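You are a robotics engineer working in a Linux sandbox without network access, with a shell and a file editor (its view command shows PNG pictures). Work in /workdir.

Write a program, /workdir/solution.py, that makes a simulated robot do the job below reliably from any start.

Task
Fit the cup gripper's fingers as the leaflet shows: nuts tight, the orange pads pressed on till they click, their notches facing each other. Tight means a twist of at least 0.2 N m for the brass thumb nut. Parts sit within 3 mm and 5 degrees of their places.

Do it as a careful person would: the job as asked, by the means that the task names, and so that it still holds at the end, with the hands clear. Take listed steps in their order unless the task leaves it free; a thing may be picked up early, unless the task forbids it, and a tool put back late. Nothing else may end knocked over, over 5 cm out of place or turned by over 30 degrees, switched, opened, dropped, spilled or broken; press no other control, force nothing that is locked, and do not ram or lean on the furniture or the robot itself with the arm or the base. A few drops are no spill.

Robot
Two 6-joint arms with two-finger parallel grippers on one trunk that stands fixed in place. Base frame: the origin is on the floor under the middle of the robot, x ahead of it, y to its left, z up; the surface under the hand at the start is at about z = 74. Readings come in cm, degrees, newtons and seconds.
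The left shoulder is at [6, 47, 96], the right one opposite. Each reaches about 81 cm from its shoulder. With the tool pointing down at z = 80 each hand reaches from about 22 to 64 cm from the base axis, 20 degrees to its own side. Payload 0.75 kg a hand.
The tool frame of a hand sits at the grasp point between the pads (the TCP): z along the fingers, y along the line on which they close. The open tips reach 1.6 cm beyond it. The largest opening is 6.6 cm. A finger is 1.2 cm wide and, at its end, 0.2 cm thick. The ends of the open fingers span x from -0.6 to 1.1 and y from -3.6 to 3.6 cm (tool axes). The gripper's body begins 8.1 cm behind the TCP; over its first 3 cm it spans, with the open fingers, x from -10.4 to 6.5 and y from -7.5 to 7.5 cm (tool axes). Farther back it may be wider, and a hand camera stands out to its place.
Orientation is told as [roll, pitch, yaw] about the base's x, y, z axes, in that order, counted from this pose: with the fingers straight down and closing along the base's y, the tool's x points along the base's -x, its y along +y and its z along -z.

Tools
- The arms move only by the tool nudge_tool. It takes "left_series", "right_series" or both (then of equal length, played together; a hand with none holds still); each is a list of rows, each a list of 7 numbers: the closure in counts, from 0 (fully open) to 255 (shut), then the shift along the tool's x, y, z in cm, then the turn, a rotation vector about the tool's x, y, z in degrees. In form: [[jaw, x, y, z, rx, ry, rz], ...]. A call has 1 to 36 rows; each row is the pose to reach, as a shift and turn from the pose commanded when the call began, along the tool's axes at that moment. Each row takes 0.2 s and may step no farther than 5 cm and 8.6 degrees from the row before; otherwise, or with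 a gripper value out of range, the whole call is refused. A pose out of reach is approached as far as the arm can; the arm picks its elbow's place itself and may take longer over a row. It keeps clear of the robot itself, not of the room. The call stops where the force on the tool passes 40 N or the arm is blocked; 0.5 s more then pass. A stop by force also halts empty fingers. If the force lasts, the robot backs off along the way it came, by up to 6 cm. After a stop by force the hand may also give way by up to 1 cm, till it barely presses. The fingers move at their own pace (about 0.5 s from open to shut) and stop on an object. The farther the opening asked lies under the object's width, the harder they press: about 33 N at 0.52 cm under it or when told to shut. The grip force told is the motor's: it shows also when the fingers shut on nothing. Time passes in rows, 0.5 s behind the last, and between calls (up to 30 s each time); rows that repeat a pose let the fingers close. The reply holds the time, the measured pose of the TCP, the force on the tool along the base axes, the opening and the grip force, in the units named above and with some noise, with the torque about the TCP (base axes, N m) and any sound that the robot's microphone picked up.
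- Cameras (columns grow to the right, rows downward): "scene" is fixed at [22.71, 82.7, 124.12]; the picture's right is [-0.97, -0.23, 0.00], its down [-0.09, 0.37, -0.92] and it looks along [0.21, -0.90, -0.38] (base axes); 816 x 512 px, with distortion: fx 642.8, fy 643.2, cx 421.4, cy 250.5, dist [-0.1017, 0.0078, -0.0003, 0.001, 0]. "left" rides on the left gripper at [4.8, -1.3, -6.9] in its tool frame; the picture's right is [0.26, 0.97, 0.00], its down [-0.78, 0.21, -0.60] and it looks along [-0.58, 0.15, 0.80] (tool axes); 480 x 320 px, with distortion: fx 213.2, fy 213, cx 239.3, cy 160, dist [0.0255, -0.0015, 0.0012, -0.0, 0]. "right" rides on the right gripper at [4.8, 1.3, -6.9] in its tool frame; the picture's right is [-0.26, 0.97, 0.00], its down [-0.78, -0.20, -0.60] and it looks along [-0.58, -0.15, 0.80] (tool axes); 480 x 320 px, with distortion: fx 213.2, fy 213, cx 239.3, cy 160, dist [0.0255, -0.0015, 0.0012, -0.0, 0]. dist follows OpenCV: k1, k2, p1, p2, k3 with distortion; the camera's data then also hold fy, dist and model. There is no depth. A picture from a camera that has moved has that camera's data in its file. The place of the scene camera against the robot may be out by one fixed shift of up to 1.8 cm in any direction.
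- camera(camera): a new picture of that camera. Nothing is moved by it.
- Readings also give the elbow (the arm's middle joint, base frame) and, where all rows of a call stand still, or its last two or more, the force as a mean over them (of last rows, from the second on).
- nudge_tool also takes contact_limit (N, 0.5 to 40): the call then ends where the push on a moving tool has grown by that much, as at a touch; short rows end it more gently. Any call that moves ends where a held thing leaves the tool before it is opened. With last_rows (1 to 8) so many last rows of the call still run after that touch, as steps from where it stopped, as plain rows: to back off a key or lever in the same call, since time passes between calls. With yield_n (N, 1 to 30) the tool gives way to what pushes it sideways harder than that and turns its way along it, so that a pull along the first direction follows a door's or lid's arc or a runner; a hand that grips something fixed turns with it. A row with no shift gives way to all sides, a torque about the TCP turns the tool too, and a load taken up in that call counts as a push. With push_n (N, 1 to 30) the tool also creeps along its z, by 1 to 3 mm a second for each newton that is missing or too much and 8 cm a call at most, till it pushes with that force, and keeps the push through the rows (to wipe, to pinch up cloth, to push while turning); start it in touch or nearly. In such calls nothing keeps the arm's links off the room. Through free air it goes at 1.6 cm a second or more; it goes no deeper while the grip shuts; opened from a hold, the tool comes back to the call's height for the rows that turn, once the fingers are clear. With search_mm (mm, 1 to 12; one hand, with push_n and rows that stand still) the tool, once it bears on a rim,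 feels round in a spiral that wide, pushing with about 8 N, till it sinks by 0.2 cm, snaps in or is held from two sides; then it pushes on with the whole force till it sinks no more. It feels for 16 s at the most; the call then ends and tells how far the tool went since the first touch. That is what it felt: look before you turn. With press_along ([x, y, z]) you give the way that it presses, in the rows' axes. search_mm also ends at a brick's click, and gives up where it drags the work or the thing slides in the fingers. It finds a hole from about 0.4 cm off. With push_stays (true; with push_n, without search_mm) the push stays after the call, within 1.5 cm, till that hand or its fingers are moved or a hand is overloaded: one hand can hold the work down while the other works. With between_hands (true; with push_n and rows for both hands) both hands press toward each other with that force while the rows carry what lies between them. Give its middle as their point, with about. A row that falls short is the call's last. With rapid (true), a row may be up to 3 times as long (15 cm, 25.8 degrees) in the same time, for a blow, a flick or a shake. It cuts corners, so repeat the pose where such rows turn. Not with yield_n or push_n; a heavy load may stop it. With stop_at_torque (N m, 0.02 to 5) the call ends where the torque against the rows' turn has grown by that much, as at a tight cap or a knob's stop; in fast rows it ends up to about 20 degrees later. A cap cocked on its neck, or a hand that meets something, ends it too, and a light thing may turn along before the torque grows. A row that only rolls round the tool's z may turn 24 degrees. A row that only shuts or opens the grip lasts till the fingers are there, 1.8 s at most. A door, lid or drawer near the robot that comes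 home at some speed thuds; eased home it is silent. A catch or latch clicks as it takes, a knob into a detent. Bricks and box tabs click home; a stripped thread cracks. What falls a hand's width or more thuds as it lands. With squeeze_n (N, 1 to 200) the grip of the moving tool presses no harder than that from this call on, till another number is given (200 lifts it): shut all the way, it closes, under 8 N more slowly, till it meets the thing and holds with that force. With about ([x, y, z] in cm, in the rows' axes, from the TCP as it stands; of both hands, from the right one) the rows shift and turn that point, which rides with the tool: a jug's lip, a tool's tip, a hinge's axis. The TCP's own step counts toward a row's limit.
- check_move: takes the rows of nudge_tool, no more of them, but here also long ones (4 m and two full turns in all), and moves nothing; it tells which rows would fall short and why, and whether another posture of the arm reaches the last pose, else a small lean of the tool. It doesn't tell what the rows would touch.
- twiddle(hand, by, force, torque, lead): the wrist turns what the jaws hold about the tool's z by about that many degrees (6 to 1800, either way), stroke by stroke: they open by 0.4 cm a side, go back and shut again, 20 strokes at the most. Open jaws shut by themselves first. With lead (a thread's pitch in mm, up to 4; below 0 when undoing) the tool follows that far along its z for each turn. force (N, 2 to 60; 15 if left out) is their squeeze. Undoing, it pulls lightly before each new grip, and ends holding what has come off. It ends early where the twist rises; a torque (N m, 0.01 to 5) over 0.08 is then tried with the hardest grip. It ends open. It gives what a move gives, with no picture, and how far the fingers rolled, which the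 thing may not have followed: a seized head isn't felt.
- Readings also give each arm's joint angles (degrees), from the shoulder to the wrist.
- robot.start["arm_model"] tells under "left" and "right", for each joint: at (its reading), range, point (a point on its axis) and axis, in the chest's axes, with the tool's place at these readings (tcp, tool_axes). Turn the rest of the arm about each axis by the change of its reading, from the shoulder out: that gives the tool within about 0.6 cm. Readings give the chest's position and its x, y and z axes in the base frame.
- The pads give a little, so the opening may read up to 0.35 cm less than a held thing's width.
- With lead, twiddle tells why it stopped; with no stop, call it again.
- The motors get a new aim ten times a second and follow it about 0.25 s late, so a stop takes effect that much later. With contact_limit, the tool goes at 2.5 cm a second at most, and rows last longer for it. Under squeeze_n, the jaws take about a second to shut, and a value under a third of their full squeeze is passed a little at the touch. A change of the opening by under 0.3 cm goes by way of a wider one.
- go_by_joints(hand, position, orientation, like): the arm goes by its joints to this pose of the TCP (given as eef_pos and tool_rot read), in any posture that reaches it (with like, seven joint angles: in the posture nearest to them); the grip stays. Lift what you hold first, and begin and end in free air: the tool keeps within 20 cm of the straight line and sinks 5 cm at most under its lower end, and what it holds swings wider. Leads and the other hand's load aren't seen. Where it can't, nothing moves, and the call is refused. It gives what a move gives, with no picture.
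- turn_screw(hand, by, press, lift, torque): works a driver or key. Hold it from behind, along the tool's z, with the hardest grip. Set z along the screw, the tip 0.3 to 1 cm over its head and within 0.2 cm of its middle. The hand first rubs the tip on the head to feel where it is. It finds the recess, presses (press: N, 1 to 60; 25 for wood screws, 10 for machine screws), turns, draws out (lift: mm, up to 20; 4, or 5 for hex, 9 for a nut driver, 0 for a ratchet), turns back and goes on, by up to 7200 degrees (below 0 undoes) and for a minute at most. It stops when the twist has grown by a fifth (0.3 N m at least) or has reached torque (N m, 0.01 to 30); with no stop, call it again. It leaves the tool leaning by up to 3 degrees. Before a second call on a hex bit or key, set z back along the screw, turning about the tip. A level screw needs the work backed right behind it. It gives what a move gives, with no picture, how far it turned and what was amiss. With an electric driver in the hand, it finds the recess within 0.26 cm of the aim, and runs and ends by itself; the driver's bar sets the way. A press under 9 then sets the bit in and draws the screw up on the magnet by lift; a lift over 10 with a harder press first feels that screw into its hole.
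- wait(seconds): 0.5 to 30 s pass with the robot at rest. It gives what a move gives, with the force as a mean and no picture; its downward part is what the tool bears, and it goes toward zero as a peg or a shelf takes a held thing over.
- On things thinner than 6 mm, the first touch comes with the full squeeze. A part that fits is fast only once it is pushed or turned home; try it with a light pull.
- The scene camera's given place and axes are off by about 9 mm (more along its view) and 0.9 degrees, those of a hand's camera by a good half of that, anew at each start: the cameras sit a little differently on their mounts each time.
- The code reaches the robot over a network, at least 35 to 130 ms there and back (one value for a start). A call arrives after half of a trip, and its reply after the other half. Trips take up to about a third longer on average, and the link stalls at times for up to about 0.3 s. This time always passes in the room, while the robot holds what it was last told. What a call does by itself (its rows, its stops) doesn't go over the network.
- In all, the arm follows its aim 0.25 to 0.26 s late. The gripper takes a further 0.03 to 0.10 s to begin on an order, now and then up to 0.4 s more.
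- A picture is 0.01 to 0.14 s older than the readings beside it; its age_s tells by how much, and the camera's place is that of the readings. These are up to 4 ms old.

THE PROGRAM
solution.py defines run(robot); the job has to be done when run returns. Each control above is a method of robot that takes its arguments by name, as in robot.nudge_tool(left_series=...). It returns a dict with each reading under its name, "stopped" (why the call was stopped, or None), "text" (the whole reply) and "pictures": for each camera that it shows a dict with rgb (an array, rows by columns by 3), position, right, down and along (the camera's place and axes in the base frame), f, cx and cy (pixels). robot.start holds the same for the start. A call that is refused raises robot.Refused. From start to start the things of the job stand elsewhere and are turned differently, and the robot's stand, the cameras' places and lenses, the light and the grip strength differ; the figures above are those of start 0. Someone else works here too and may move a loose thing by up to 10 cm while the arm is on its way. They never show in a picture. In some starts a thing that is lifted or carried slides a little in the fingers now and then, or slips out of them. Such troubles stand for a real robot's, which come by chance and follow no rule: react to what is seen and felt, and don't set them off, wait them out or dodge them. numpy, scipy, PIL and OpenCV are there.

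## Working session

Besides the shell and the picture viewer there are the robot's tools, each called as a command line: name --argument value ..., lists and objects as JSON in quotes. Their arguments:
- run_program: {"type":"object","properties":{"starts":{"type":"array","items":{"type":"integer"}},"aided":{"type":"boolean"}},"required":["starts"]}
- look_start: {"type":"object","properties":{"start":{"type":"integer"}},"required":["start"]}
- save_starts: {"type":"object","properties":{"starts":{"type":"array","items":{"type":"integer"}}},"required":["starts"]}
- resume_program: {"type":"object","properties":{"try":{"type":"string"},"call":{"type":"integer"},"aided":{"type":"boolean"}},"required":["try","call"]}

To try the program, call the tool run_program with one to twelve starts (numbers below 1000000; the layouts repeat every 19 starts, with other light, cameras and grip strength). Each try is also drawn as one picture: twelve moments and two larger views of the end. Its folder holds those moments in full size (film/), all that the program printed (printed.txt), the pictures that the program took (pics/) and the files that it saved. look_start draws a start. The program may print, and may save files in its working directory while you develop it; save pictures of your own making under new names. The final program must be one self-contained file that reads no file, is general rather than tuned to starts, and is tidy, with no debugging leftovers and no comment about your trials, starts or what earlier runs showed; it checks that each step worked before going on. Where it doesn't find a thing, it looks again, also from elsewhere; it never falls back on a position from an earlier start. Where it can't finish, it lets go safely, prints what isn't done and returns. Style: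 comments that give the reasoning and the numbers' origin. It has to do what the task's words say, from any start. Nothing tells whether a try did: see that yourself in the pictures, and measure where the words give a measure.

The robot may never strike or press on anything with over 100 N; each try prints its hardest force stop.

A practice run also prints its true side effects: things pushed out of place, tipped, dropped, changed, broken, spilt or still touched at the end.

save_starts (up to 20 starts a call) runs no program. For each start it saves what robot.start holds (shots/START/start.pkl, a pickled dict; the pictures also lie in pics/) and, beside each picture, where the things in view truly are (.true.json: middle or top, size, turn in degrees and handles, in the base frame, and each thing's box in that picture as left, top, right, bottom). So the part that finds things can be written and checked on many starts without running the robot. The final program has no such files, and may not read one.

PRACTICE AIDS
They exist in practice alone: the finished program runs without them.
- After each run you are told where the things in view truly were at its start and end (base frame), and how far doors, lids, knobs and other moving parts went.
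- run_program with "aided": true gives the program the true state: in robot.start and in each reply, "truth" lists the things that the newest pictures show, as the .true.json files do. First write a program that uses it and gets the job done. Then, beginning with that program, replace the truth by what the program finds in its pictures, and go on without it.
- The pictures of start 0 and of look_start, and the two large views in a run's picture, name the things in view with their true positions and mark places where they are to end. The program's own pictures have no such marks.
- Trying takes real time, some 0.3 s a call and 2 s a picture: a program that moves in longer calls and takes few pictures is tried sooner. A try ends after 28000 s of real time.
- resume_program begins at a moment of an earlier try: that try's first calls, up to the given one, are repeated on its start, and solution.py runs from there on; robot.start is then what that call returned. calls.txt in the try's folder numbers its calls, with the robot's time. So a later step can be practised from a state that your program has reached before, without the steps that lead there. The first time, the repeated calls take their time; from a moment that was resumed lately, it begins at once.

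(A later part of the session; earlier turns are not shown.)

```bash
cd /workdir; cat src/f_cell.py
```

```text
# --------------------------------------------------------- the work cell: safe moves and looking

HANDS = ("left", "right")
STEPS = ("dowel", "finger", "nut", "pad")  # the leaflet's order, for both sides each
STOCK = {"block": 1, "finger": 2, "pad": 2, "nut": 2, "dowel": 2}  # the easiest to find come first
TRAVEL_GAP = 3.0  # fast rows cut corners by a centimetre or so


def hanging(bearing, lean, roll=0.0):
    """A tool pointing down, its tips swung out by lean towards a bearing, then rolled.
    Unrolled, it closes level and has its camera on the side that it leans away from."""
    return spin(Z, bearing) @ spin(Y, np.pi - lean) @ spin(Z, roll)


# High up before its own shoulder, a hand is out of the other's way.
PARKED = joints_for(shift(31, 0, 19) @ hanging(0, 30 * DEG))


def table_grid(x0, x1, y0, y1, step):
    spots = np.mgrid[x0:x1:step, y0:y1:step].reshape(2, -1).T
    return np.c_[spots, np.full(len(spots), TABLE)]


class Cell:
    def __init__(self, robot):
        self.robot, self.map = robot, Map(robot.start)
        self.arms = {hand: Arm(robot, hand, self.map.shoulders[hand]) for hand in HANDS}
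        self.random = np.random.default_rng(0)
        self.lenses = {hand: Picture(hand, robot.start["pictures"][hand]) for hand in HANDS}
        self.body = Thing("body")
        self.last_seen = {}  # for a kind of which one has gone missing, where it was

    # ---- where things are

    def tool(self, hand):
        return self.map.tool(hand, self.arms[hand].joints)

    def things(self, kind):
        return [thing for thing in self.map.things if thing.kind == kind]

    def loose(self):
        return [thing for thing in self.map.things if thing.kind in STEPS and not thing.side]

    def missing(self):
        return [kind for kind, count in STOCK.items() for _ in range(count - len(self.things(kind)))]

    def forget(self, thing):
        self.last_seen[thing.kind] = self.map.middle(thing)
        self.map.things.remove(thing)

    def held(self, hand):
        return next((thing for thing in self.map.things if thing.holder == hand), None)

    def standing(self, skip=()):
        return [(thing.shape, self.map.pose(thing)) for thing in self.map.things if not thing.holder and thing not in skip]

    def gaps(self, shape, poses, skip=(), floor=TABLE):
        """How clear a shape is of the floor and of all that stands about, at each of the poses."""
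        gaps = [clearance(shape, poses, other, where) for other, where in self.standing(skip)]
        gaps.append(place(poses, np.vstack(shape.corners))[..., 2].min(1) - floor)
        for room, where in ((STAND, np.eye(4)), (NEIGHBOURS, shift(*self.map.pose(self.body)[:3, 3]))):
            between = invert(where) @ poses
            gaps.append(room.distance(place(between, [shape.middle]))[:, 0] - shape.radius)
            near = gaps[-1] < 4
            gaps[-1][near] = room.distance(place(between[near], shape.wire[::3])).min(1)
        return np.min(gaps, axis=0)

    def hand_gaps(self, hand, tools):
        """How clear a travelling hand and its load are at each of the tool poses, of the other hand
        too. It keeps above the height of all loose parts, since they may get moved."""
        tall = sum(bool(finger.side) for finger in self.things("finger")) < 2
        floor = TABLE + (FINGER_TOP - 1 if tall else 2)
        other, shapes = HANDS[hand == "left"], [(PALMS[hand], np.eye(4)), (jaws(self.arms[hand].opening), np.eye(4))]
        if load := self.held(hand):
            shapes.append((load.shape, self.map.frames[load]))
        gaps = [self.gaps(shape, tools @ pose, floor=floor) for shape, pose in shapes]
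        return np.min([*gaps, clearance(PALMS[hand], tools, PALMS[other], self.tool(other), 10.0) - 6], axis=0)

    # ---- moving

    def drive(self, hand, path, **options):
        """Follows a joint path. Returns True if a torque limit ended it; any other stop is trouble."""
        arm = self.arms[hand]
        arm.follow(path, **options)
        self.map.moved(hand, arm.joints)
        if arm.stopped and "torque grew" not in arm.stopped:
            raise Trouble(arm.stopped)
        return bool(arm.stopped)

    def way(self, hand, goal):
        """A clear joint path to goal, or None. It is straight if it can be; else the hand rises at
        the ends, straight up or from the shoulder. Failing that, the least cramped one has to do."""
        def rises(end):
            upright = self.map.joints(hand, shift(z=np.array([5, 10])) @ self.map.tool(hand, end))
            swung = (end + np.outer([6, 12, 20, 30], [0, -DEG, 0, 0, DEG / 2, 0])).clip(JOINT_LOW, JOINT_HIGH)
            return [end, *upright[within_reach(upright)], *swung]

        start, best = self.arms[hand].joints, (1.0, None)
        paths = [np.array([start, first, second, goal]) for first in rises(start) for second in rises(goal)]
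        for path in sorted(paths, key=lambda path: length(np.diff(path, axis=0)).sum()):
            path = path[np.r_[True, length(np.diff(path, axis=0)) > 0]]
            tools = self.map.tool(hand, np.vstack([start, resample(path, 2.0, 8 * DEG)]))
            gaps = self.hand_gaps(hand, tools)
            # The ends may be closer to things; from there the gap has to open steadily.
            opens = np.min([gaps[end] - 0.3 + 0.12 * length(tools[:, :3, 3] - tools[end, :3, 3]) for end in (0, -1)], axis=0)
            lack = (np.minimum(opens, TRAVEL_GAP) - gaps).max()
            if lack <= 0:
                return path[1:]
            if lack < best[0] and gaps.min() > min(gaps[0] - 0.2, gaps[-1] - 0.2, 0.8):
                best = lack, path[1:]
        return best[1]

    def travel(self, hand, goal):
        path = self.way(hand, goal)
        if path is None:
            raise Trouble("no clear way for the %s hand" % hand)
        self.drive(hand, path)

    def go(self, hand, tool):
        self.park(HANDS[hand == "left"])
        self.travel(hand, self.map.joints(hand, tool))

    def trace(self, hand, tools, **options):
        """Moves the tool through poses, using up the margin of reach that the plans leave."""
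        path, slack = self.map.joints(hand, tools), np.array([3, 2, 10, 5, 6, 6]) * DEG
        if ((path < JOINT_LOW - slack) | (path > JOINT_HIGH + slack)).any():
            raise Trouble("out of the %s hand's reach" % hand)
        return self.drive(hand, path, **options)

    def straight(self, hand, target, stride=1.0, **options):
        start = self.tool(hand)
        way = untwist(invert(start) @ target)
        count = int(max(length(way[:3]) / stride, length(way[3:]) / (6 * DEG))) + 1
        self.trace(hand, start @ twist(np.outer(np.arange(1, count + 1) / count, way)), **options)

    def park(self, hand):
        if abs(self.arms[hand].joints - PARKED).max() > 5 * DEG:
            self.travel(hand, PARKED)

    # ---- looking

    def look(self, camera):
        reply = self.robot.camera(camera=camera)
        if camera == "scene":
            return self.map.study(camera, reply["pictures"][camera])
        self.arms[camera].sounds += str(reply.get("heard", ""))
        return self.map.study(camera, reply["pictures"][camera], self.arms[camera].opening)

    def viewpoints(self, hand, points, nearest, farthest, count=500):
        """Random clear poses from which a hand's camera looks at one of the points, past the
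        fingers. Returns their joints and how well (0 to 1) each shows each point."""
        draw, lens, mount = self.random.uniform, self.lenses[hand], self.map.frames[hand, "mount"]
        bearing = draw(-np.pi, np.pi, count)
        tools = hanging(bearing, draw(0, 35 * DEG, count), draw(-np.pi, np.pi, count))
        rays = unit(np.c_[draw(-0.3, 0.3, count), draw(-0.5, -0.15, count), np.ones(count)])
        aimed = place(mount, rays * draw(nearest, farthest, (count, 1)))
        tools[:, :3, 3] = self.random.choice(points, count) - rotate(tools, aimed[:, None])[:, 0]
        tools = tools[within_reach(self.map.joints(hand, tools))]
        tools = tools[self.hand_gaps(hand, tools) > TRAVEL_GAP] if len(tools) else tools
        depth, shows = lens.depths([(jaws(FULL_OPENING), invert(mount))]), np.zeros((len(tools), len(points)))
        for camera, row in zip(tools @ mount, shows):
            row[:] = Search.sights(lens, depth, place(invert(camera), points))[1]
            for shape, pose in self.standing():
                if shape.radius > 5:
                    back, seen = invert(pose), np.flatnonzero(row)
                    row[seen] *= ~shape.hides(place(back, camera[None, :3, 3])[0], place(back, points[seen]), short=2.5)
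        return self.map.joints(hand, tools), shows

    def survey(self, hand, points, nearest, farthest, most, wanted=None):
        """Yields the pictures that show most of what is still wanted of the points, which lessens.
        A single point is looked at from the side, which tells its height."""
        wanted = np.ones(len(points)) if wanted is None else wanted
        joints, shows = self.viewpoints(hand, points, nearest, farthest)
        spots, arm = (self.map.tool(hand, joints) @ self.map.frames[hand, "mount"])[:, :3, 3], self.arms[hand]
        if len(points) == 1:
            shows *= np.minimum(length(unit(spots - points)[:, :2]), 0.7)[:, None] + 0.1
        while most and len(joints):
            gains = shows @ wanted / (1 + 0.15 * abs(joints - arm.joints).max(1))
            best = gains.argmax()
            if gains[best] < 0.02 * len(points):
                return
            if self.way(hand, joints[best]) is not None:
                self.go(hand, self.map.tool(hand, joints[best]))
                if arm.closure:
                    arm.set_jaws(FULL_OPENING)
                yield self.look(hand)
                wanted *= 1 - 0.6 * shows[best]
                most -= 1
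            shows[length(spots - spots[best]) < nearest / 4] = 0  # the next one from elsewhere

    def nearest_first(self, point):
        return sorted(HANDS, key=lambda hand: length(self.map.shoulders[hand][:3, 3] - point))

    def confirm(self, thing, times=1):
        """Whether close looks from several sides show a thing where the map has it, so many times."""
        middle = self.map.middle(thing)
        views = (view for hand in self.nearest_first(middle) for view in self.survey(hand, middle[None], 15, 24, 4))
        return times in itertools.accumulate(bool(thing.sight) for _ in itertools.islice(views, times + 2))

    def search(self, kind, pictures, spots, upright=False, skip=()):
        """The best score and pose of one more thing of a kind. Upright is likeliest, so it wins ties."""
        for picture in pictures:
            picture.pose = self.map.camera(picture)
        search = Search(kind, pictures, self.standing(skip))
        turns = np.arange(-30, 31, 5) if kind == "leaflet" else np.arange(0, 360, 10)  # the leaflet faces the robot
        found = [search.best(spots, rest, turns * DEG) for rest in rests(kind)[:1 if upright else None]]
        return max(((score * (0.9 if i else 1), pose) for i, (score, pose) in enumerate(found)), key=lambda pair: pair[0])

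    def add(self, kind, pictures, spots, upright=False):
        """Enters the best find on the map. Right ones score 0.4 or more, and dowels from 0.14 up."""
        score, pose = self.search(kind, pictures, spots, upright)
        if score < (0.09 if kind == "dowel" else 0.22):
            return None
        thing = Thing(kind)
        self.map.put(thing, pose, 0.3, 0.05, 0.5 * DEG, 4 * DEG)
        return thing

    def find_body(self):
        """Finds the body and the leaflet in the scene picture; failing that, with the hands moved aside."""
        scene = self.map.study("scene", self.robot.start["pictures"]["scene"])
        for hand in (*HANDS, None):
            _, pose = self.search("body", [scene], table_grid(28, 72, -32, 32, 1.0), upright=True, skip=[self.body])
            if pose is not None:
                self.map.put(self.body, pose, 4.0, 0.0, 0.0, 5 * DEG)
                self.map.check(scene, self.body)
            if self.body.sight:
                break
            if hand is None:
                raise Trouble("the gripper's body is not to be seen")
            self.drive(hand, [PARKED])
            scene = self.look("scene")
        x, y, _ = self.map.middle(self.body)
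        _, pose = self.search("leaflet", [scene], table_grid(x + 5, x + 30, y - 22, y + 22, 1.0), upright=True)
        self.map.put(Thing("leaflet"), pose, 2.0, 0.1, 0.3 * DEG, 3 * DEG)
        return scene

    def work_area(self, step, spread=36):
        """Spots on the table round the body, and on the body itself, that an arm can reach."""
        x, y, _ = self.map.middle(self.body)
        spots, sky = table_grid(x - 30, x + 22, y - spread, y + spread, step), np.array([x, y, 2000.0])
        for thing in self.map.things:
            back = invert(self.map.pose(thing))
            if thing.kind == "leaflet":
                spots = spots[thing.shape.distance(place(back, spots + 0.6 * UP)) > 0.3]
            elif thing is self.body or thing.kind == "finger" and thing.side:
                way = thing.shape.entry(place(back, [sky])[0], rotate(back, spots - sky))
                spots = sky + np.minimum(way, 1)[:, None] * (spots - sky)
        return spots[np.min([length(spots - shoulder[:3, 3]) for shoulder in self.map.shoulders.values()], axis=0) < 79]

    def take_stock(self):
        """Has each hand look at the body from two sides, which calibrates it, and then over the table."""
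        pictures, area = [self.find_body()], self.work_area(2.0)
        area = area[area[:, 2] < TABLE + 1]
        wanted = np.ones(len(area))
        for hand in HANDS:
            jaw_tops = place(self.map.pose(self.body), [(x, y, JAW_TOP) for x in (-2, 2) for y in (-12, -6, 0, 6, 12)])
            pictures += self.survey(hand, jaw_tops, 18, 26, 2)
            pictures += self.survey(hand, area, 24, 34, 6, wanted)
        spots = self.work_area(0.5)
        for kind in self.missing():
            self.add(kind, pictures, spots[spots[:, 2] < TABLE + 1], upright=kind != "dowel")

    def find(self, kind):
        """Looks for a missing thing, however it lies: round where it was, then all over the table."""
        near, pictures = self.last_seen.get(kind, self.map.middle(self.body)), []
        for reach, views in ((14, 4), (100, 6))[kind not in self.last_seen:]:
            area, spots = (grid[length((grid - near)[:, :2]) < reach] for grid in (self.work_area(2, 44), self.work_area(0.5, 44)))
            wanted = np.ones(len(area))
            for hand in self.nearest_first(near) if len(area) else ():
                pictures += self.survey(hand, area, 20, 32, views, wanted)
            for _ in range(3):
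                thing = len(spots) and self.add(kind, pictures, spots)
                if not thing:
                    break
                if self.confirm(thing, 2):
                    return
                spots = spots[length((spots - self.map.middle(thing))[:, :2]) > 3]
                self.map.things.remove(thing)
```

```bash
cd /workdir; cat src/g_grips.py
```

```text
# ------------------------------------------------------------------------------- planning grips

# Where each kind can be pinched: the point, the axis along which the jaws close, the width, and
# how much less deep than usual the fingers reach, which lets them take a lying dowel off the table.
PINCHES = {"dowel": [((0, 0, 3.6), Y, 1.2, 0), ((0, 0, 3.6), Y, 1.2, 0.38)],
           "nut": [((0, 0, 1.1), Y, 2.66, 0)],
           "pad": [((0.3, 0, 1.8), Y, 3.4, 0), ((0.5, 0, 1.5), Z, 3.0, 0)],
           "finger": [((POST_X, 0, 5.3), X, 1.4, 0), ((POST_X, 0, 5.3), Y, 3.2, 0), ((0.8, 0, 0.95), Y, 3.2, 0)]}
# Pinches that will do for getting a part out of a corner: a finger's tang and toe, a pad's cheeks.
SPARE_PINCHES = {"finger": [((POST_X, 0, 7.3), X, 0.78), ((POST_X, 0, 7.3), Y, 2.0), ((4.0, 0, 0.8), Y, 3.2)],
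                 "pad": [((0, 1.45, 1.8), X, 3.0), ((0, -1.45, 1.8), X, 3.0)]}
AJAR = 1.3  # how much wider than a thing the jaws are opened; the hand may be 0.3 off either way
BACK = 5.0  # from how far back along its own axis the tool comes in
NOTCH = 7.5 * DEG  # the step between the grips that are tried
TURN_ROUND = np.arange(48) * NOTCH

Grips = collections.namedtuple("Grips", "holds widths points costs")
Move = collections.namedtuple("Move", "cost hand thing twin hold width opening point stations squaring")
NO_MOVE = Move(np.inf, *[None] * 9)


@functools.lru_cache(None)
def grips(kind):
    """Tool poses in the thing's frame, from all round each pinch and with the camera on either side.
    The fingers must stay clear of the thing but for their tips."""
    found = []
    for point, axis, width, short in PINCHES[kind]:
        frame = shift(*point) @ {X: spin(Z, np.pi / 2), Y: np.eye(4), Z: spin(X, np.pi / 2)}[axis]
        angles, rolls = np.meshgrid(TURN_ROUND, (0, np.pi))
        holds = frame @ spin(Y, angles.ravel()) @ spin(Z, rolls.ravel()) @ shift(-TIP_X, 0, -PAD_Z - short)
        clear = np.min([clearance(shape, holds, SHAPES[kind], np.eye(4)) - gap for shape, gap in
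                        ((jaws(width + 1), 0.3), (PALMS["left"], 0.8), (PALMS["right"], 0.8))], axis=0)
        found += [(hold, width, point, 2 * short) for hold in holds[clear > 0]]
    return Grips(*map(np.array, zip(*found)))


def twins(kind, pose):
    """Changes of a thing's frame that come to the same; a round thing's first has its y level."""
    if kind not in ROUND:
        return np.eye(4)[None]
    turns = spin(Z, np.arctan2(pose[2, 1], pose[2, 0]) + np.arange(0, 360, 15) * DEG)
    lies = kind == "dowel" and pose[2, 2] < 0.5  # then either end will do
    return np.vstack([turns, turns @ shift(z=DOWEL_LENGTH) @ spin(Y, np.pi)]) if lies else turns


def cheapest(moves):
    return min(moves, key=lambda move: move.cost)


class Planner:
    """Finds the cheapest way to bring a part to its seat. A cost of about 1 is a comfortable grip.

    Each arm reaches only some of the table and of the seats, and a grip that suits the one place
    may not suit the other. The part is then set down at a station on the table and gripped anew.
    """

    RELAY = 3.0  # the cost of setting a part down and picking it up again, besides the two poses

    def __init__(self, cell):
        self.cell, self.map = cell, cell.map
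        self.caprice = 0.0  # random costs, raised after failures so that another grip gets its turn

    def effort(self, hand, tools):
        """How awkward the tool poses are for an arm and its camera; infinite out of its reach."""
        joints = self.map.joints(hand, tools)
        spare = np.minimum(joints - JOINT_LOW, JOINT_HIGH - joints).min(-1)
        lean = np.arccos(-tools[..., 2, 2].clip(-1, 1))
        view = np.arccos(-(tools @ self.map.frames[hand, "mount"])[..., 2, 2].clip(-1, 1))
        cost = (np.maximum(1 - spare / (20 * DEG), 0) + (lean / (45 * DEG)) ** 2
                + (np.maximum(view - 45 * DEG, 0) / (30 * DEG)) ** 2 + 0.1 * abs(joints[..., 5]))
        return np.where(spare > 0, cost, np.inf)

    def costs(self, hand, thing, tools, widths, rise, wanted=True, lenient=False):
        """The costs of tool poses, given as a row for each grip. The jaws have to close level, the
        hand has to be clear on its way in, and in reach up to rise above. A plan that is already
        under way is judged leniently."""
        costs, give = np.full(tools.shape[:2], np.inf), 0.2 * lenient
        live = ((abs(tools[..., 2, 1]) < 0.12) | lenient) & (tools[..., 2, 2] < give - 0.4) & np.reshape(wanted, (-1, 1))
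        costs[live] = np.maximum(self.effort(hand, tools[live]), self.effort(hand, shift(z=rise - 5 * give) @ tools[live]))
        for width, back in itertools.product(set(widths), (0, BACK + 1)):
            live = np.isfinite(costs) & (widths == width)[:, None]
            if live.any():
                poses = tools[live] @ shift(z=-back)
                tips = self.cell.gaps(jaws(width + AJAR), poses, [thing], TABLE - 0.1)  # they may brush the table
                palm = self.cell.gaps(PALMS[hand], poses, [thing])
                clear = (tips > 0.1 - give) & (palm > 0.6 - give) & np.isfinite(self.effort(hand, poses))
                costs[live] += np.where(clear, np.maximum(0.7 - tips, 0) + np.maximum(2 - palm, 0), np.inf)
        return costs

    def at(self, hand, thing, pose, rise):
        """For each grip, the least cost of having a thing at a pose."""
        holds, widths, _, extra = grips(thing.kind)
        tools = pose @ twins(thing.kind, pose)[None] @ holds[:, None]
        return self.costs(hand, thing, tools, widths, rise).min(1) + extra

    def pick_up(self, hand, thing, onward, stations):
        """The best first move with a hand, given what each grip costs from there on, and where it leads."""
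        (holds, widths, points, extra), pose = grips(thing.kind), self.map.pose(thing)
        changes = twins(thing.kind, pose)
        costs = self.costs(hand, thing, pose @ changes[None] @ holds[:, None], widths, 2.5, np.isfinite(onward))
        costs += (onward + extra + self.caprice * self.cell.random.random(len(holds)))[:, None]
        grip, twin = np.unravel_index(costs.argmin(), costs.shape)
        return Move(costs[grip, twin], hand, thing, changes[twin], holds[grip], widths[grip], widths[grip] + AJAR,
                    points[grip], stations[grip], np.zeros(3))

    def room(self, hand, thing, tools, opening):
        """The least gap that the hand has to other things, at each tool pose and on the way to it."""
        return np.min([self.cell.gaps(shape, tools @ shift(z=-back), [thing], floor) for back in (0, 2.5, BACK)
                       for shape, floor in ((jaws(opening), TABLE - 0.4), (PALMS[hand], TABLE))], axis=0)

    def askew(self, hand, thing, point, axis, width):
        """The roomiest grip near a pinch with the jaws up to 35 degrees out of square. Many are drawn
        at random, and the best ones varied further."""
        pose, random, opening = self.map.pose(thing), self.cell.random, width + 1.5 * AJAR
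        pinches = invert(pose) @ hanging(*random.uniform((-np.pi, 0, -np.pi), (np.pi, 65 * DEG, np.pi), (100000, 3)).T)
        pinches[:, :3, 3], move = point, NO_MOVE
        for step in (0.3, 0.2, 0.1, 0.05):
            points, closing, holds = pinches[:, :3, 3], pinches[:, :3, 1], pinches @ shift(-TIP_X, 0, -PAD_Z)
            square = unit(closing * (1, 1, 0)) if thing.kind in ROUND else np.sign(closing) * np.eye(3)[axis]
            skew = np.arccos((closing * square).sum(1).clip(0, 1))
            live = np.flatnonzero((skew < 35 * DEG) & within_reach(self.map.joints(hand, pose @ holds)))[:3000]
            # Both fingertips have to pass the part when open, and to come to lie well on it when shut.
            across = (width / 2 - 0.3) / np.cos(skew[live, None]) * closing[live]
            live = live[np.maximum(*[thing.shape.distance(points[live] + way) for way in (across, -across)]) < -0.22]
            live = live[clearance(jaws(opening), holds[live], thing.shape, np.eye(4)) > 0.25]
            if not len(live):
                break
            room = self.room(hand, thing, pose @ holds[live], opening)
            costs = skew[live] - np.minimum(room, 1.2) + 10 * (room < 0.2)
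            best, live = live[costs.argmin()], live[np.argsort(costs)[:30]]
            if costs.min() < 5:
                squaring = skew[best] * unit(np.cross(square[best], closing[best]))
                move = Move(costs.min(), hand, thing, np.eye(4), holds[best], width, opening, points[best], None, squaring)
            jitter = random.normal(0, step, (20 * len(live), 6)) * (1, 0, 1, 0.3, 0.3, 0.3)
            pinches = np.vstack([pinches[live], pinches[live.repeat(20)] @ twist(jitter)])
        return move

    def stations(self, thing):
        """Poses for setting a thing down: on four roomy spots between the robot and the body, turned
        all ways. It only gets laid on another face while it isn't upright."""
        x = self.map.middle(self.cell.body)[0]
        spots, chosen = table_grid(x - 22, x - 9, -22, 22, 1.5), []
        room = np.min([shape.distance(place(invert(pose), spots + UP)) for shape, pose in self.cell.standing([thing])], axis=0)
        merits = np.minimum(room, 9) - 0.15 * abs(spots[:, 1]) - 0.15 * np.maximum(spots[:, 0] - 33, 0)
        for _ in range(4):
            chosen.append(spots[merits.argmax()])
            merits[length(spots - chosen[-1]) < 6] = -np.inf
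        faces = rests(thing.kind)[:1 if self.map.pose(thing)[2, 2] > 0.9 or thing.kind == "dowel" else None]
        poses = np.array([shift(*spot) @ spin(Z, turn * DEG) @ face for spot in chosen for face in faces
                          for turn in ([0] if thing.kind in ROUND and abs(face[2, 2]) > 0.9 else range(0, 360, 30))])
        gaps = self.cell.gaps(thing.shape, poses, [thing], 0)
        return poses[gaps >= min(1.2, gaps.max())]

    def relays(self, thing):
        """The stations, and for each hand what each grip costs at each of them."""
        stations = self.stations(thing)
        return stations, {hand: np.array([self.at(hand, thing, pose, 2.5) for pose in stations]) for hand in HANDS}

    def direct(self, thing, finish, stations=None):
        """The best move straight to a seat, or to the stations; finish holds each hand's costs there."""
        return cheapest(self.pick_up(hand, thing, costs, [stations] * len(costs)) for hand, costs in finish.items())

    def roundabout(self, thing, finish):
        """The first move of the best way by up to three stations, found backwards from the seat."""
        (stations, there), onward = self.relays(thing), dict(finish)
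        leads = {hand: np.full(len(finish[hand]), -1) for hand in HANDS}
        for _ in range(3):
            values = self.RELAY + np.min([(there[hand] + onward[hand]).min(1) for hand in HANDS], axis=0)
            for hand in HANDS:
                via = there[hand] + values[:, None]
                leads[hand] = np.where(via.min(0) < onward[hand], via.argmin(0), leads[hand])
                onward[hand] = np.minimum(via.min(0), onward[hand])
        return cheapest(self.pick_up(hand, thing, onward[hand], [stations[[i]] if i >= 0 else None for i in leads[hand]])
                        for hand in HANDS)

    def cornered(self, thing):
        return np.isinf(self.direct(thing, dict.fromkeys(HANDS, np.zeros(len(grips(thing.kind).holds)))).cost)

    def fetch(self, thing):
        """The best move that merely gets a part out to where it is easy to grip; a square one if there is any."""
        stations, there = self.relays(thing)
        ease = np.min([costs.min(1) for costs in there.values()], axis=0)
        easy = ease <= ease.min() + 0.7
        move = self.direct(thing, {hand: costs[easy].min(0) for hand, costs in there.items()}, stations[easy])
        if np.isinf(move.cost):
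            pinches = [pinch[:3] for pinch in PINCHES[thing.kind] if not pinch[3]] + SPARE_PINCHES.get(thing.kind, [])
            move = cheapest(self.askew(hand, thing, *pinch) for hand in HANDS for pinch in pinches)
        return move._replace(stations=stations[easy])

    def moves(self, things, seats, rise):
        """Yields moves and the sides that they are for, the best first. Cornered parts are fetched while
        there is most room. The parts are shared out between the free seats so as to need fewest
        relays, and the harder seat is served first. In the last resort, parts in the way are cleared."""
        yield from ((self.fetch(thing), None) for thing in things if self.cornered(thing))
        finishes = {(thing, side): {hand: self.at(hand, thing, seat, rise) for hand in HANDS}
                    for thing in things for side, seat in seats.items()}
        moves = {pair: self.direct(pair[0], finish) for pair, finish in finishes.items()}
        sides = sorted(seats, key=lambda side: -min(costs.min() for costs in finishes[things[0], side].values()))
        order = min(itertools.permutations(things), key=lambda order: sum(
            min(moves[pair].cost, 3 * self.RELAY) for pair in zip(order, sides)))
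        for pair in itertools.product(order, sides):
            easy = moves[pair].cost < min(costs.min() for costs in finishes[pair].values()) + self.RELAY + 2
            yield moves[pair] if easy else self.roundabout(pair[0], finishes[pair]), pair[1]
        yield from ((self.fetch(thing), None) for thing in things if not self.cornered(thing))
        for _, other in sorted(((length(self.map.middle(other) - self.map.middle(things[0])), other) for other in
                                self.cell.loose() if other not in things), key=lambda pair: pair[0])[:2]:
            yield self.fetch(other), None

    def plan(self, things, seats, rise):
        for move, side in self.moves(things, seats, rise):
            if np.isfinite(move.cost):
                return move, side
        raise Trouble("no %s can be brought to its place" % things[0].kind)

    def best_pose(self, thing, poses, rise):
        """The number of the pose that is best for a thing as it truly sits in the hand."""
        tools = poses @ invert(self.map.frames[thing])
        width = np.array([self.cell.arms[thing.holder].opening])
        costs = self.costs(thing.holder, thing, tools[None], width, rise, lenient=True)[0]
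        if not np.isfinite(costs.min()):
            raise Trouble("the %s can't be set down as it is held" % thing.kind)
        return costs.argmin()

    def swing(self, nut, seat):
        """The hand for the longest clockwise turn of a nut, and its tool poses in the seat's frame,
        a notch apart. It leans as far as it must to reach; leaning makes the whole arm swing."""
        holds, widths, _, _ = grips("nut")
        chosen = (holds[:, 2, 2] < -0.6) & (holds[:, 0, 2] > -0.01)
        tools = spin(Z, -TURN_ROUND)[None] @ holds[chosen, None]
        best = (-np.inf,)
        for hand in HANDS:
            costs = self.costs(hand, nut, seat @ tools, widths[chosen], 1.0)
            for row, fine in zip(tools, np.isfinite(costs)):
                for first in np.flatnonzero(fine & ~np.roll(fine, 1)):
                    count = np.roll(fine, -first).argmin()
                    merit = count * NOTCH - 1.5 * np.arccos(-row[0, 2, 2].clip(-1, 1))
                    if count >= 8 and merit > best[0]:
                        best = merit, hand, np.roll(row, -first, 0)[1:min(count - 1, 42)]
        if len(best) == 1:
            raise Trouble("no hand has room to turn the nut")
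        return best[1:]
```

```bash
cd /workdir; cat src/h_job.py
```

```text
# -------------------------------------------------------------------------------------- the job

SIDES = (1, -1)  # along the body's rail

# Heights of a part over its seat: where it can first touch, below which it can't fall off any more,
# and where it stops sliding. The nut slides down the stud's plain end to the start of the thread.
Way = collections.namedtuple("Way", "mouth safe end")
WAYS = {"dowel": Way(1.6, 0.8, 0.0), "finger": Way(3.35, 2.0, 0.0), "nut": Way(2.15, 1.25, 0.85), "pad": Way(1.45, 0.6, 0.0)}
PITCH, THREAD_TURNS = 0.125, 6  # the stud is M8, and its thread takes the nut down by 0.75
TWIST = 0.2  # N m, from the task
SNUG = 0.15  # N m; more than a running nut takes, and less than the jaws slip at


class Job:
    def __init__(self, robot):
        self.cell = Cell(robot)
        self.map, self.arms, self.planner = self.cell.map, self.cell.arms, Planner(self.cell)
        self.done = []  # (kind, side)
        self.doubts = []  # what could not be checked
        self.searches, self.turns = collections.Counter(), collections.Counter()

    def fitted(self, kind, side):
        return next((thing for thing in self.cell.things(kind) if thing.side == side), None)

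    def seat(self, kind, side):
        """A part's place as the leaflet shows it: the fingers' posts and the pads' notches face inwards."""
        if kind == "pad":
            return self.map.pose(self.fitted("finger", side)) @ shift(POST_X - SOCKET_X, 0, POST_TOP)
        finger = self.map.pose(self.cell.body) @ spin(Z, side * np.pi / 2) @ shift(HOLE_Y - DOWEL_HOLE_X, 0, JAW_TOP)
        return finger @ {"dowel": shift(DOWEL_HOLE_X, 0, -HOLE_DEPTH), "finger": np.eye(4), "nut": shift(STUD_HOLE_X, 0, FOOT)}[kind]

    def offset(self, thing, pose):
        """How far a thing is beside a pose, how far above it, and how far it is turned from it."""
        way = untwist(invert(pose) @ self.map.pose(thing))
        tilt = np.arccos(min(pose[:3, 2] @ self.map.pose(thing)[:3, 2], 1))
        return length(way[:2]), way[2], tilt if thing.kind in ROUND else length(way[3:])

    # ---- picking up

    def sight(self, hand, thing):
        """Makes sure that a thing is where the map has it, if need be from elsewhere."""
        self.cell.look(hand)
        if not thing.sight and not self.cell.confirm(thing):
            self.cell.forget(thing)
            raise Trouble("the %s is not where it was" % thing.kind)

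    def watch(self, hand, thing):
        """Looks again on the way in: someone may have moved the thing, or one beside it."""
        self.cell.look(hand)
        gone = [other for other in self.map.things if other.kind in STOCK and not other.side and other.sight is False
                and length(self.map.middle(other) - self.map.middle(thing)) < 14]
        if gone:
            self.retreat(hand)
            for other in gone:
                if not self.cell.confirm(other):
                    self.cell.forget(other)
            raise Trouble("something may have been moved")

    def pick(self, move):
        cell, hand, thing, arm = self.cell, move.hand, move.thing, self.arms[move.hand]

        def aim(back):
            return self.map.pose(thing) @ move.twin @ move.hold @ shift(z=-back)

        def room():
            return self.planner.room(hand, thing, aim(0)[None], move.opening)[0]

        self.map.target, planned = thing, room()
        if arm.opening < move.opening or planned < 1.5:
            arm.set_jaws(move.opening)
        cell.go(hand, aim(BACK))
        self.map.loosen(thing, 0.1, 0.02, 0.1 * DEG, 1 * DEG)
        self.sight(hand, thing)
        if room() < min(planned - 0.3, 0.4):
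            raise Trouble("the %s has been moved" % thing.kind)
        if length(cell.tool(hand)[:3, 3] - aim(BACK)[:3, 3]) > 2:
            cell.go(hand, aim(BACK))
        if abs(arm.opening - move.opening) > 0.2:
            arm.set_jaws(move.opening)
        cell.straight(hand, aim(3))
        self.watch(hand, thing)
        for _ in range(3):
            cell.straight(hand, aim(0), 0.7)
            self.watch(hand, thing)
            if (abs(place(invert(aim(0)), cell.tool(hand)[None, :3, 3])[0]) < (0.17, 0.25, 0.2)).all():
                break
        arm.set_jaws(0)
        self.map.moved(hand, arm.joints)
        skew, pivot = length(move.squaring), shift(*move.point)
        if not -0.45 < arm.opening - move.width < 0.25 + 2.5 * skew:  # the pads give by up to 0.35
            raise Trouble("the grip on the %s missed" % thing.kind)
        # The jaws centre the part, and square it up by some share that the next picture will tell.
        half = np.r_[0, 0, 0, move.squaring / 2]
        held = invert(cell.tool(hand)) @ self.map.pose(thing) @ move.twin @ pivot @ twist(half) @ invert(pivot)
        held[1, 3] -= place(held, [move.point])[0, 1]
        self.map.put_in_hand(thing, hand, held, 0.1 + skew / 2, 1 * DEG + skew / 4)
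        self.map.admit(thing, pivot, np.outer(half, half))
        cell.straight(hand, shift(z=2.5) @ cell.tool(hand))
        cell.straight(hand, shift(z=1.0) @ cell.tool(hand) @ shift(z=-2))
        self.check_hold(thing)

    def still_held(self, thing):
        """Finds a part in the fingers anew, since it may have slid."""
        self.map.loosen_held(thing, 0.04, 0.2 * DEG)
        self.cell.look(thing.holder)
        return thing.sight is not False

    def check_hold(self, thing):
        if not self.still_held(thing):
            self.map.loosen_held(thing, 0.6, 20 * DEG)
            if not self.still_held(thing):
                raise Trouble("the %s is not in the fingers as it was" % thing.kind)

    # ---- setting down

    def aim(self, thing, pose, height):
        return shift(z=height) @ pose @ invert(self.map.frames[thing])

    def retreat(self, hand):
        self.cell.straight(hand, shift(z=1.0) @ self.cell.tool(hand) @ shift(z=-BACK))

    def let_go(self, thing, pose, *looseness):
        hand, arm = thing.holder, self.arms[thing.holder]
        arm.relax()
        arm.set_jaws(arm.opening + AJAR)
        self.map.put(thing, pose, *looseness)
        self.retreat(hand)
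        self.sight(hand, thing)

    def set_down(self, thing, stations):
        """Lowers a thing until the table bears it, at the best of the stations."""
        poses = np.vstack([pose @ twins(thing.kind, pose) for pose in stations])
        hand, pose = thing.holder, poses[self.planner.best_pose(thing, poses, 2.5)]
        self.cell.go(hand, self.aim(thing, pose, 2.0) @ shift(z=-3))
        self.still_held(thing)
        self.cell.straight(hand, self.aim(thing, pose, 0.7))
        self.cell.straight(hand, self.aim(thing, pose, -0.45), 0.25, free=False)
        self.let_go(thing, pose, 0.25, 0.03, 0.3 * DEG, 3 * DEG)

    def slide_home(self, thing, goal, end):
        """Lowers a part by steps. The arm is a spring of about 8 N a centimetre, so falling short
        means a touch; the part is then stirred in ever wider circles until it drops in."""
        stalls = 0
        while stalls < 3 and (height := self.offset(thing, goal())[1]) > end + 0.25:
            depth = max(height - (0.65 if stalls else 0.8), end - 0.5)
            if stalls:
                share = np.linspace(0, 1, 25)
                radius, angle = 0.25 * stalls * np.sin(np.pi * share), 4 * np.pi * share
                tools = shift(radius * np.cos(angle), radius * np.sin(angle)) @ self.aim(thing, goal(), depth)
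            else:
                tools = self.aim(thing, goal(), np.linspace(height, depth, 4)[1:])
            self.cell.trace(thing.holder, tools, free=False)
            stalls = stalls + 1 if self.offset(thing, goal())[1] > height - 0.25 else 0

    def snap_on(self, pad, goal):
        """Presses a pad on, with up to about 25 N, until it clicks. If no click is heard, a light
        pull tells whether it is fast."""
        for depth in (0.6, 1.2, 2.0, 2.8):
            if "snap" in self.arms[pad.holder].sounds:
                return True
            self.cell.trace(pad.holder, self.aim(pad, goal(), np.array([0.4, 0.2, 0]) - depth), free=False)
        if "snap" in self.arms[pad.holder].sounds:
            return True
        self.cell.straight(pad.holder, self.aim(pad, goal(), 0.9), 0.3, free=False)
        return self.offset(pad, goal())[1] < 0.35

    def insert(self, thing, side):
        """Lines a part up over its seat, with both in the same picture, and puts it on."""
        cell, hand, kind, way = self.cell, thing.holder, thing.kind, WAYS[thing.kind]
        turns = twins(kind, np.eye(4))
        turn = turns[self.planner.best_pose(thing, self.seat(kind, side) @ turns, way.mouth + 1)]

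        def goal():
            return self.seat(kind, side) @ turn

        cell.go(hand, self.aim(thing, goal(), way.mouth + 1) @ shift(z=-BACK + 1))
        for _ in range(3):
            self.check_hold(thing)
            for tries, height in enumerate((1.0, 0.6, 0.45, 0.45)):
                cell.straight(hand, self.aim(thing, goal(), way.mouth + height), 0.7)
                self.check_hold(thing)
                if tries and self.offset(thing, goal())[0] < 0.1:
                    break
            self.arms[hand].sounds = ""
            self.slide_home(thing, goal, way.end)
            self.still_held(thing)
            height = self.offset(thing, goal())[1]
            if height < way.safe and (kind != "pad" or self.snap_on(thing, goal)):
                break
            cell.straight(hand, shift(z=way.mouth + 1 - height) @ cell.tool(hand), 0.5)
        else:
            raise Trouble("the %s doesn't go on" % kind)
        # What was carried all the way down stays there; what is let go higher up has to be seen to drop.
        down = kind == "pad" or height < way.end + 0.3
        self.let_go(thing, shift(z=way.end) @ goal(), 0.07, 0.05, 0.7 * DEG, 1 * DEG)
        if not (down and self.sits(thing, side) or self.inspect(thing, side) or kind == "pad"):
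            raise Trouble("the %s doesn't sit right" % kind)
        thing.side = side

    def sits(self, thing, side, height=None):
        """Whether the map has a part within the task's limits of its seat."""
        beside, above, turned = self.offset(thing, self.seat(thing.kind, side))
        return beside < 0.3 and above < (WAYS[thing.kind].end if height is None else height) + 0.3 and turned < 5 * DEG

    def inspect(self, thing, side, height=None):
        """Measures a part on its seat afresh, from two sides."""
        self.map.loosen(thing, 0.1, 0.4, 1.5 * DEG, 1.5 * DEG)
        return self.cell.confirm(thing, 2) and self.sits(thing, side, height)

    # ---- tightening

    def stroke(self, nut, hand, tools, torque, fast):
        """Grips a nut, turns it through the tool poses while sinking with the thread, lets go and
        turns back. Returns whether the twist grew by the torque, and how many turns were made."""
        cell, arm, width = self.cell, self.arms[hand], grips("nut").widths[0]
        turns = np.arange(len(tools)) * NOTCH / (2 * np.pi)
        # The rows are as long as keeps the wrist, 21 cm up the tool, under 1.5 cm a row.
        skip = int(np.clip(1.5 / (21 * length(tools[0, :2, 2]) + 0.1) / NOTCH, 1, 3))
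        step = min(skip, 2) if fast else 1

        def height():
            return max(self.offset(nut, self.seat("nut", nut.side))[1], 0)

        def poses(sinking):
            return shift(z=np.maximum(height() - sinking, 0)) @ self.seat("nut", nut.side) @ tools

        for _ in range(3):
            if length(cell.tool(hand)[:3, 3] - poses(0)[0, :3, 3]) > 0.2:
                cell.straight(hand, poses(0)[0], 0.7)
        arm.set_jaws(0)
        if abs(arm.opening - width + 0.1) > 0.35:
            raise Trouble("the grip on the nut missed")
        down = poses(PITCH * turns)
        stopped = cell.trace(hand, down[step::step], turn=(step + 0.1) * NOTCH, free=False, rapid=step > 1, stop_at_torque=torque)
        if not stopped:
            arm.relax()
        reached = length(untwist(invert(down) @ cell.tool(hand))[:, 3:]).argmin()
        arm.set_jaws(width + AJAR)
        self.map.frames[nut] = shift(z=-min(PITCH * turns[reached], height())) @ self.map.frames[nut]
        self.map.loosen(nut, 0.02, 0.1, 0, 0)
        cell.trace(hand, poses(0)[np.r_[reached:0:-skip, 0]], turn=(skip + 0.1) * NOTCH, rapid=skip > 1)
        cell.look(hand)
        return stopped, turns[reached]

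    def tighten(self, nut):
        """Runs a nut down, pulls it up in short strokes, and then tries whether it bears the twist."""
        seat = self.seat("nut", nut.side)
        hand, tools = self.planner.swing(nut, seat)
        short = tools[:6]  # jaws that slip round for longer would walk off the nut
        self.map.target = None
        self.cell.go(hand, seat @ shift(z=self.offset(nut, seat)[1]) @ tools[0] @ shift(z=-BACK))
        self.arms[hand].set_jaws(grips("nut").widths[0] + AJAR)
        self.cell.look(hand)
        for _ in range(3):
            stopped = False
            while not stopped and self.turns[nut.side] < THREAD_TURNS + 2:
                stopped, turns = self.stroke(nut, hand, tools, SNUG, fast=True)
                self.turns[nut.side] += max(turns, 0.1)
            for _ in range(4):
                self.stroke(nut, hand, short, 2 * TWIST, fast=False)
            if firm := any(self.stroke(nut, hand, short, TWIST, fast=False)[0] for _ in range(3)):
                break
        self.retreat(hand)
        self.sight(hand, nut)
        if not (self.sits(nut, nut.side, 0) or self.inspect(nut, nut.side, 0)):
            self.turns[nut.side] = 0
            raise Trouble("the nut is not down")
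        if not firm:
            self.doubts.append("the jaws slip on a nut before they feel %g N m" % TWIST)

    # ---- the whole

    def restock(self, needed):
        """Looks for all that is missing, since it could be in the way; twice, unless it is needed now.
        A part that was lost over a seat may have dropped on to it."""
        for side in SIDES:
            if needed in self.cell.missing() and needed in self.cell.last_seen and (needed, side) not in self.done:
                seat, thing = shift(z=WAYS[needed].end) @ self.seat(needed, side), Thing(needed)
                if length((self.cell.last_seen[needed] - place(seat, [thing.shape.middle])[0])[:2]) < 2:
                    self.map.put(thing, seat, 0.1, 0.4, 1.5 * DEG, 1.5 * DEG)
                    if not self.cell.confirm(thing, 2):
                        self.map.things.remove(thing)
        for kind in self.cell.missing():
            if kind == needed or self.searches[kind] < 2:
                self.cell.find(kind)
                self.searches[kind] += kind in self.cell.missing()

    def advance(self, kind):
        """Makes one move towards having both parts of a kind fitted."""
        self.restock(kind)
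        for side in SIDES:
            if (kind, side) in self.done:
                continue
            for thing in self.cell.things(kind):
                if kind != "pad" and not self.fitted(kind, side) and self.sits(thing, side):  # a pad has to be pressed on
                    thing.side = side
            if self.fitted(kind, side):
                if kind == "nut":
                    self.tighten(self.fitted(kind, side))
                return self.done.append((kind, side))
        loose = [thing for thing in self.cell.things(kind) if not thing.side]
        if not loose:
            raise Trouble("no %s is to be found" % kind)
        seats = {side: self.seat(kind, side) for side in SIDES if (kind, side) not in self.done}
        move, side = self.planner.plan(loose, seats, WAYS[kind].mouth + 1)
        self.pick(move)
        if move.stations is None:
            self.insert(move.thing, side)
        else:
            self.set_down(move.thing, move.stations)

    def free_hands(self):
        """After trouble: whatever is still held goes back on the table, and the hands draw back."""
        for hand, arm in self.arms.items():
            thing = self.cell.held(hand)
            if thing and arm.opening < grips(thing.kind).widths.min() - 0.6:
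                self.cell.forget(thing)  # it has slipped out
            elif thing:
                self.cell.straight(hand, shift(z=2.0) @ self.cell.tool(hand) @ shift(z=-2))
                self.set_down(thing, self.planner.stations(thing))
            if self.cell.hand_gaps(hand, self.cell.tool(hand)[None])[0] < 1:
                if arm.closure == 255:
                    arm.relax()
                    arm.set_jaws(arm.opening + AJAR)
                self.retreat(hand)

    def work(self):
        self.cell.take_stock()
        for kind in STEPS:
            failures = moves = 0
            while any((kind, side) not in self.done for side in SIDES):
                self.planner.caprice, moves = 0.5 * failures, moves + 1
                try:
                    self.free_hands() if failures else None
                    self.advance(kind)
                except Trouble as trouble:
                    failures += 1
                    print("Trying again, since", trouble)
                    if failures > 10:
                        raise
                if moves > 30:
                    raise Trouble("the %ss don't get any nearer to their places" % kind)

    def finish(self):
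        for action in (self.free_hands, *[functools.partial(self.cell.park, hand) for hand in HANDS]):
            try:
                action()
            except Trouble as trouble:
                print("While clearing away:", trouble)
        left = ["%s (%s)" % (kind, "left" if side > 0 else "right") for kind in STEPS for side in SIDES
                if (kind, side) not in self.done]
        print("Not done: " + ", ".join(left) if left else "Done: dowels and fingers seated, nuts tightened, pads clicked on.")
        for doubt in self.doubts:
            print("Not sure:", doubt)


def run(robot):
    job = Job(robot)
    try:
        job.work()
    except Trouble as trouble:
        print("Giving up, since", trouble)
    job.finish()
```

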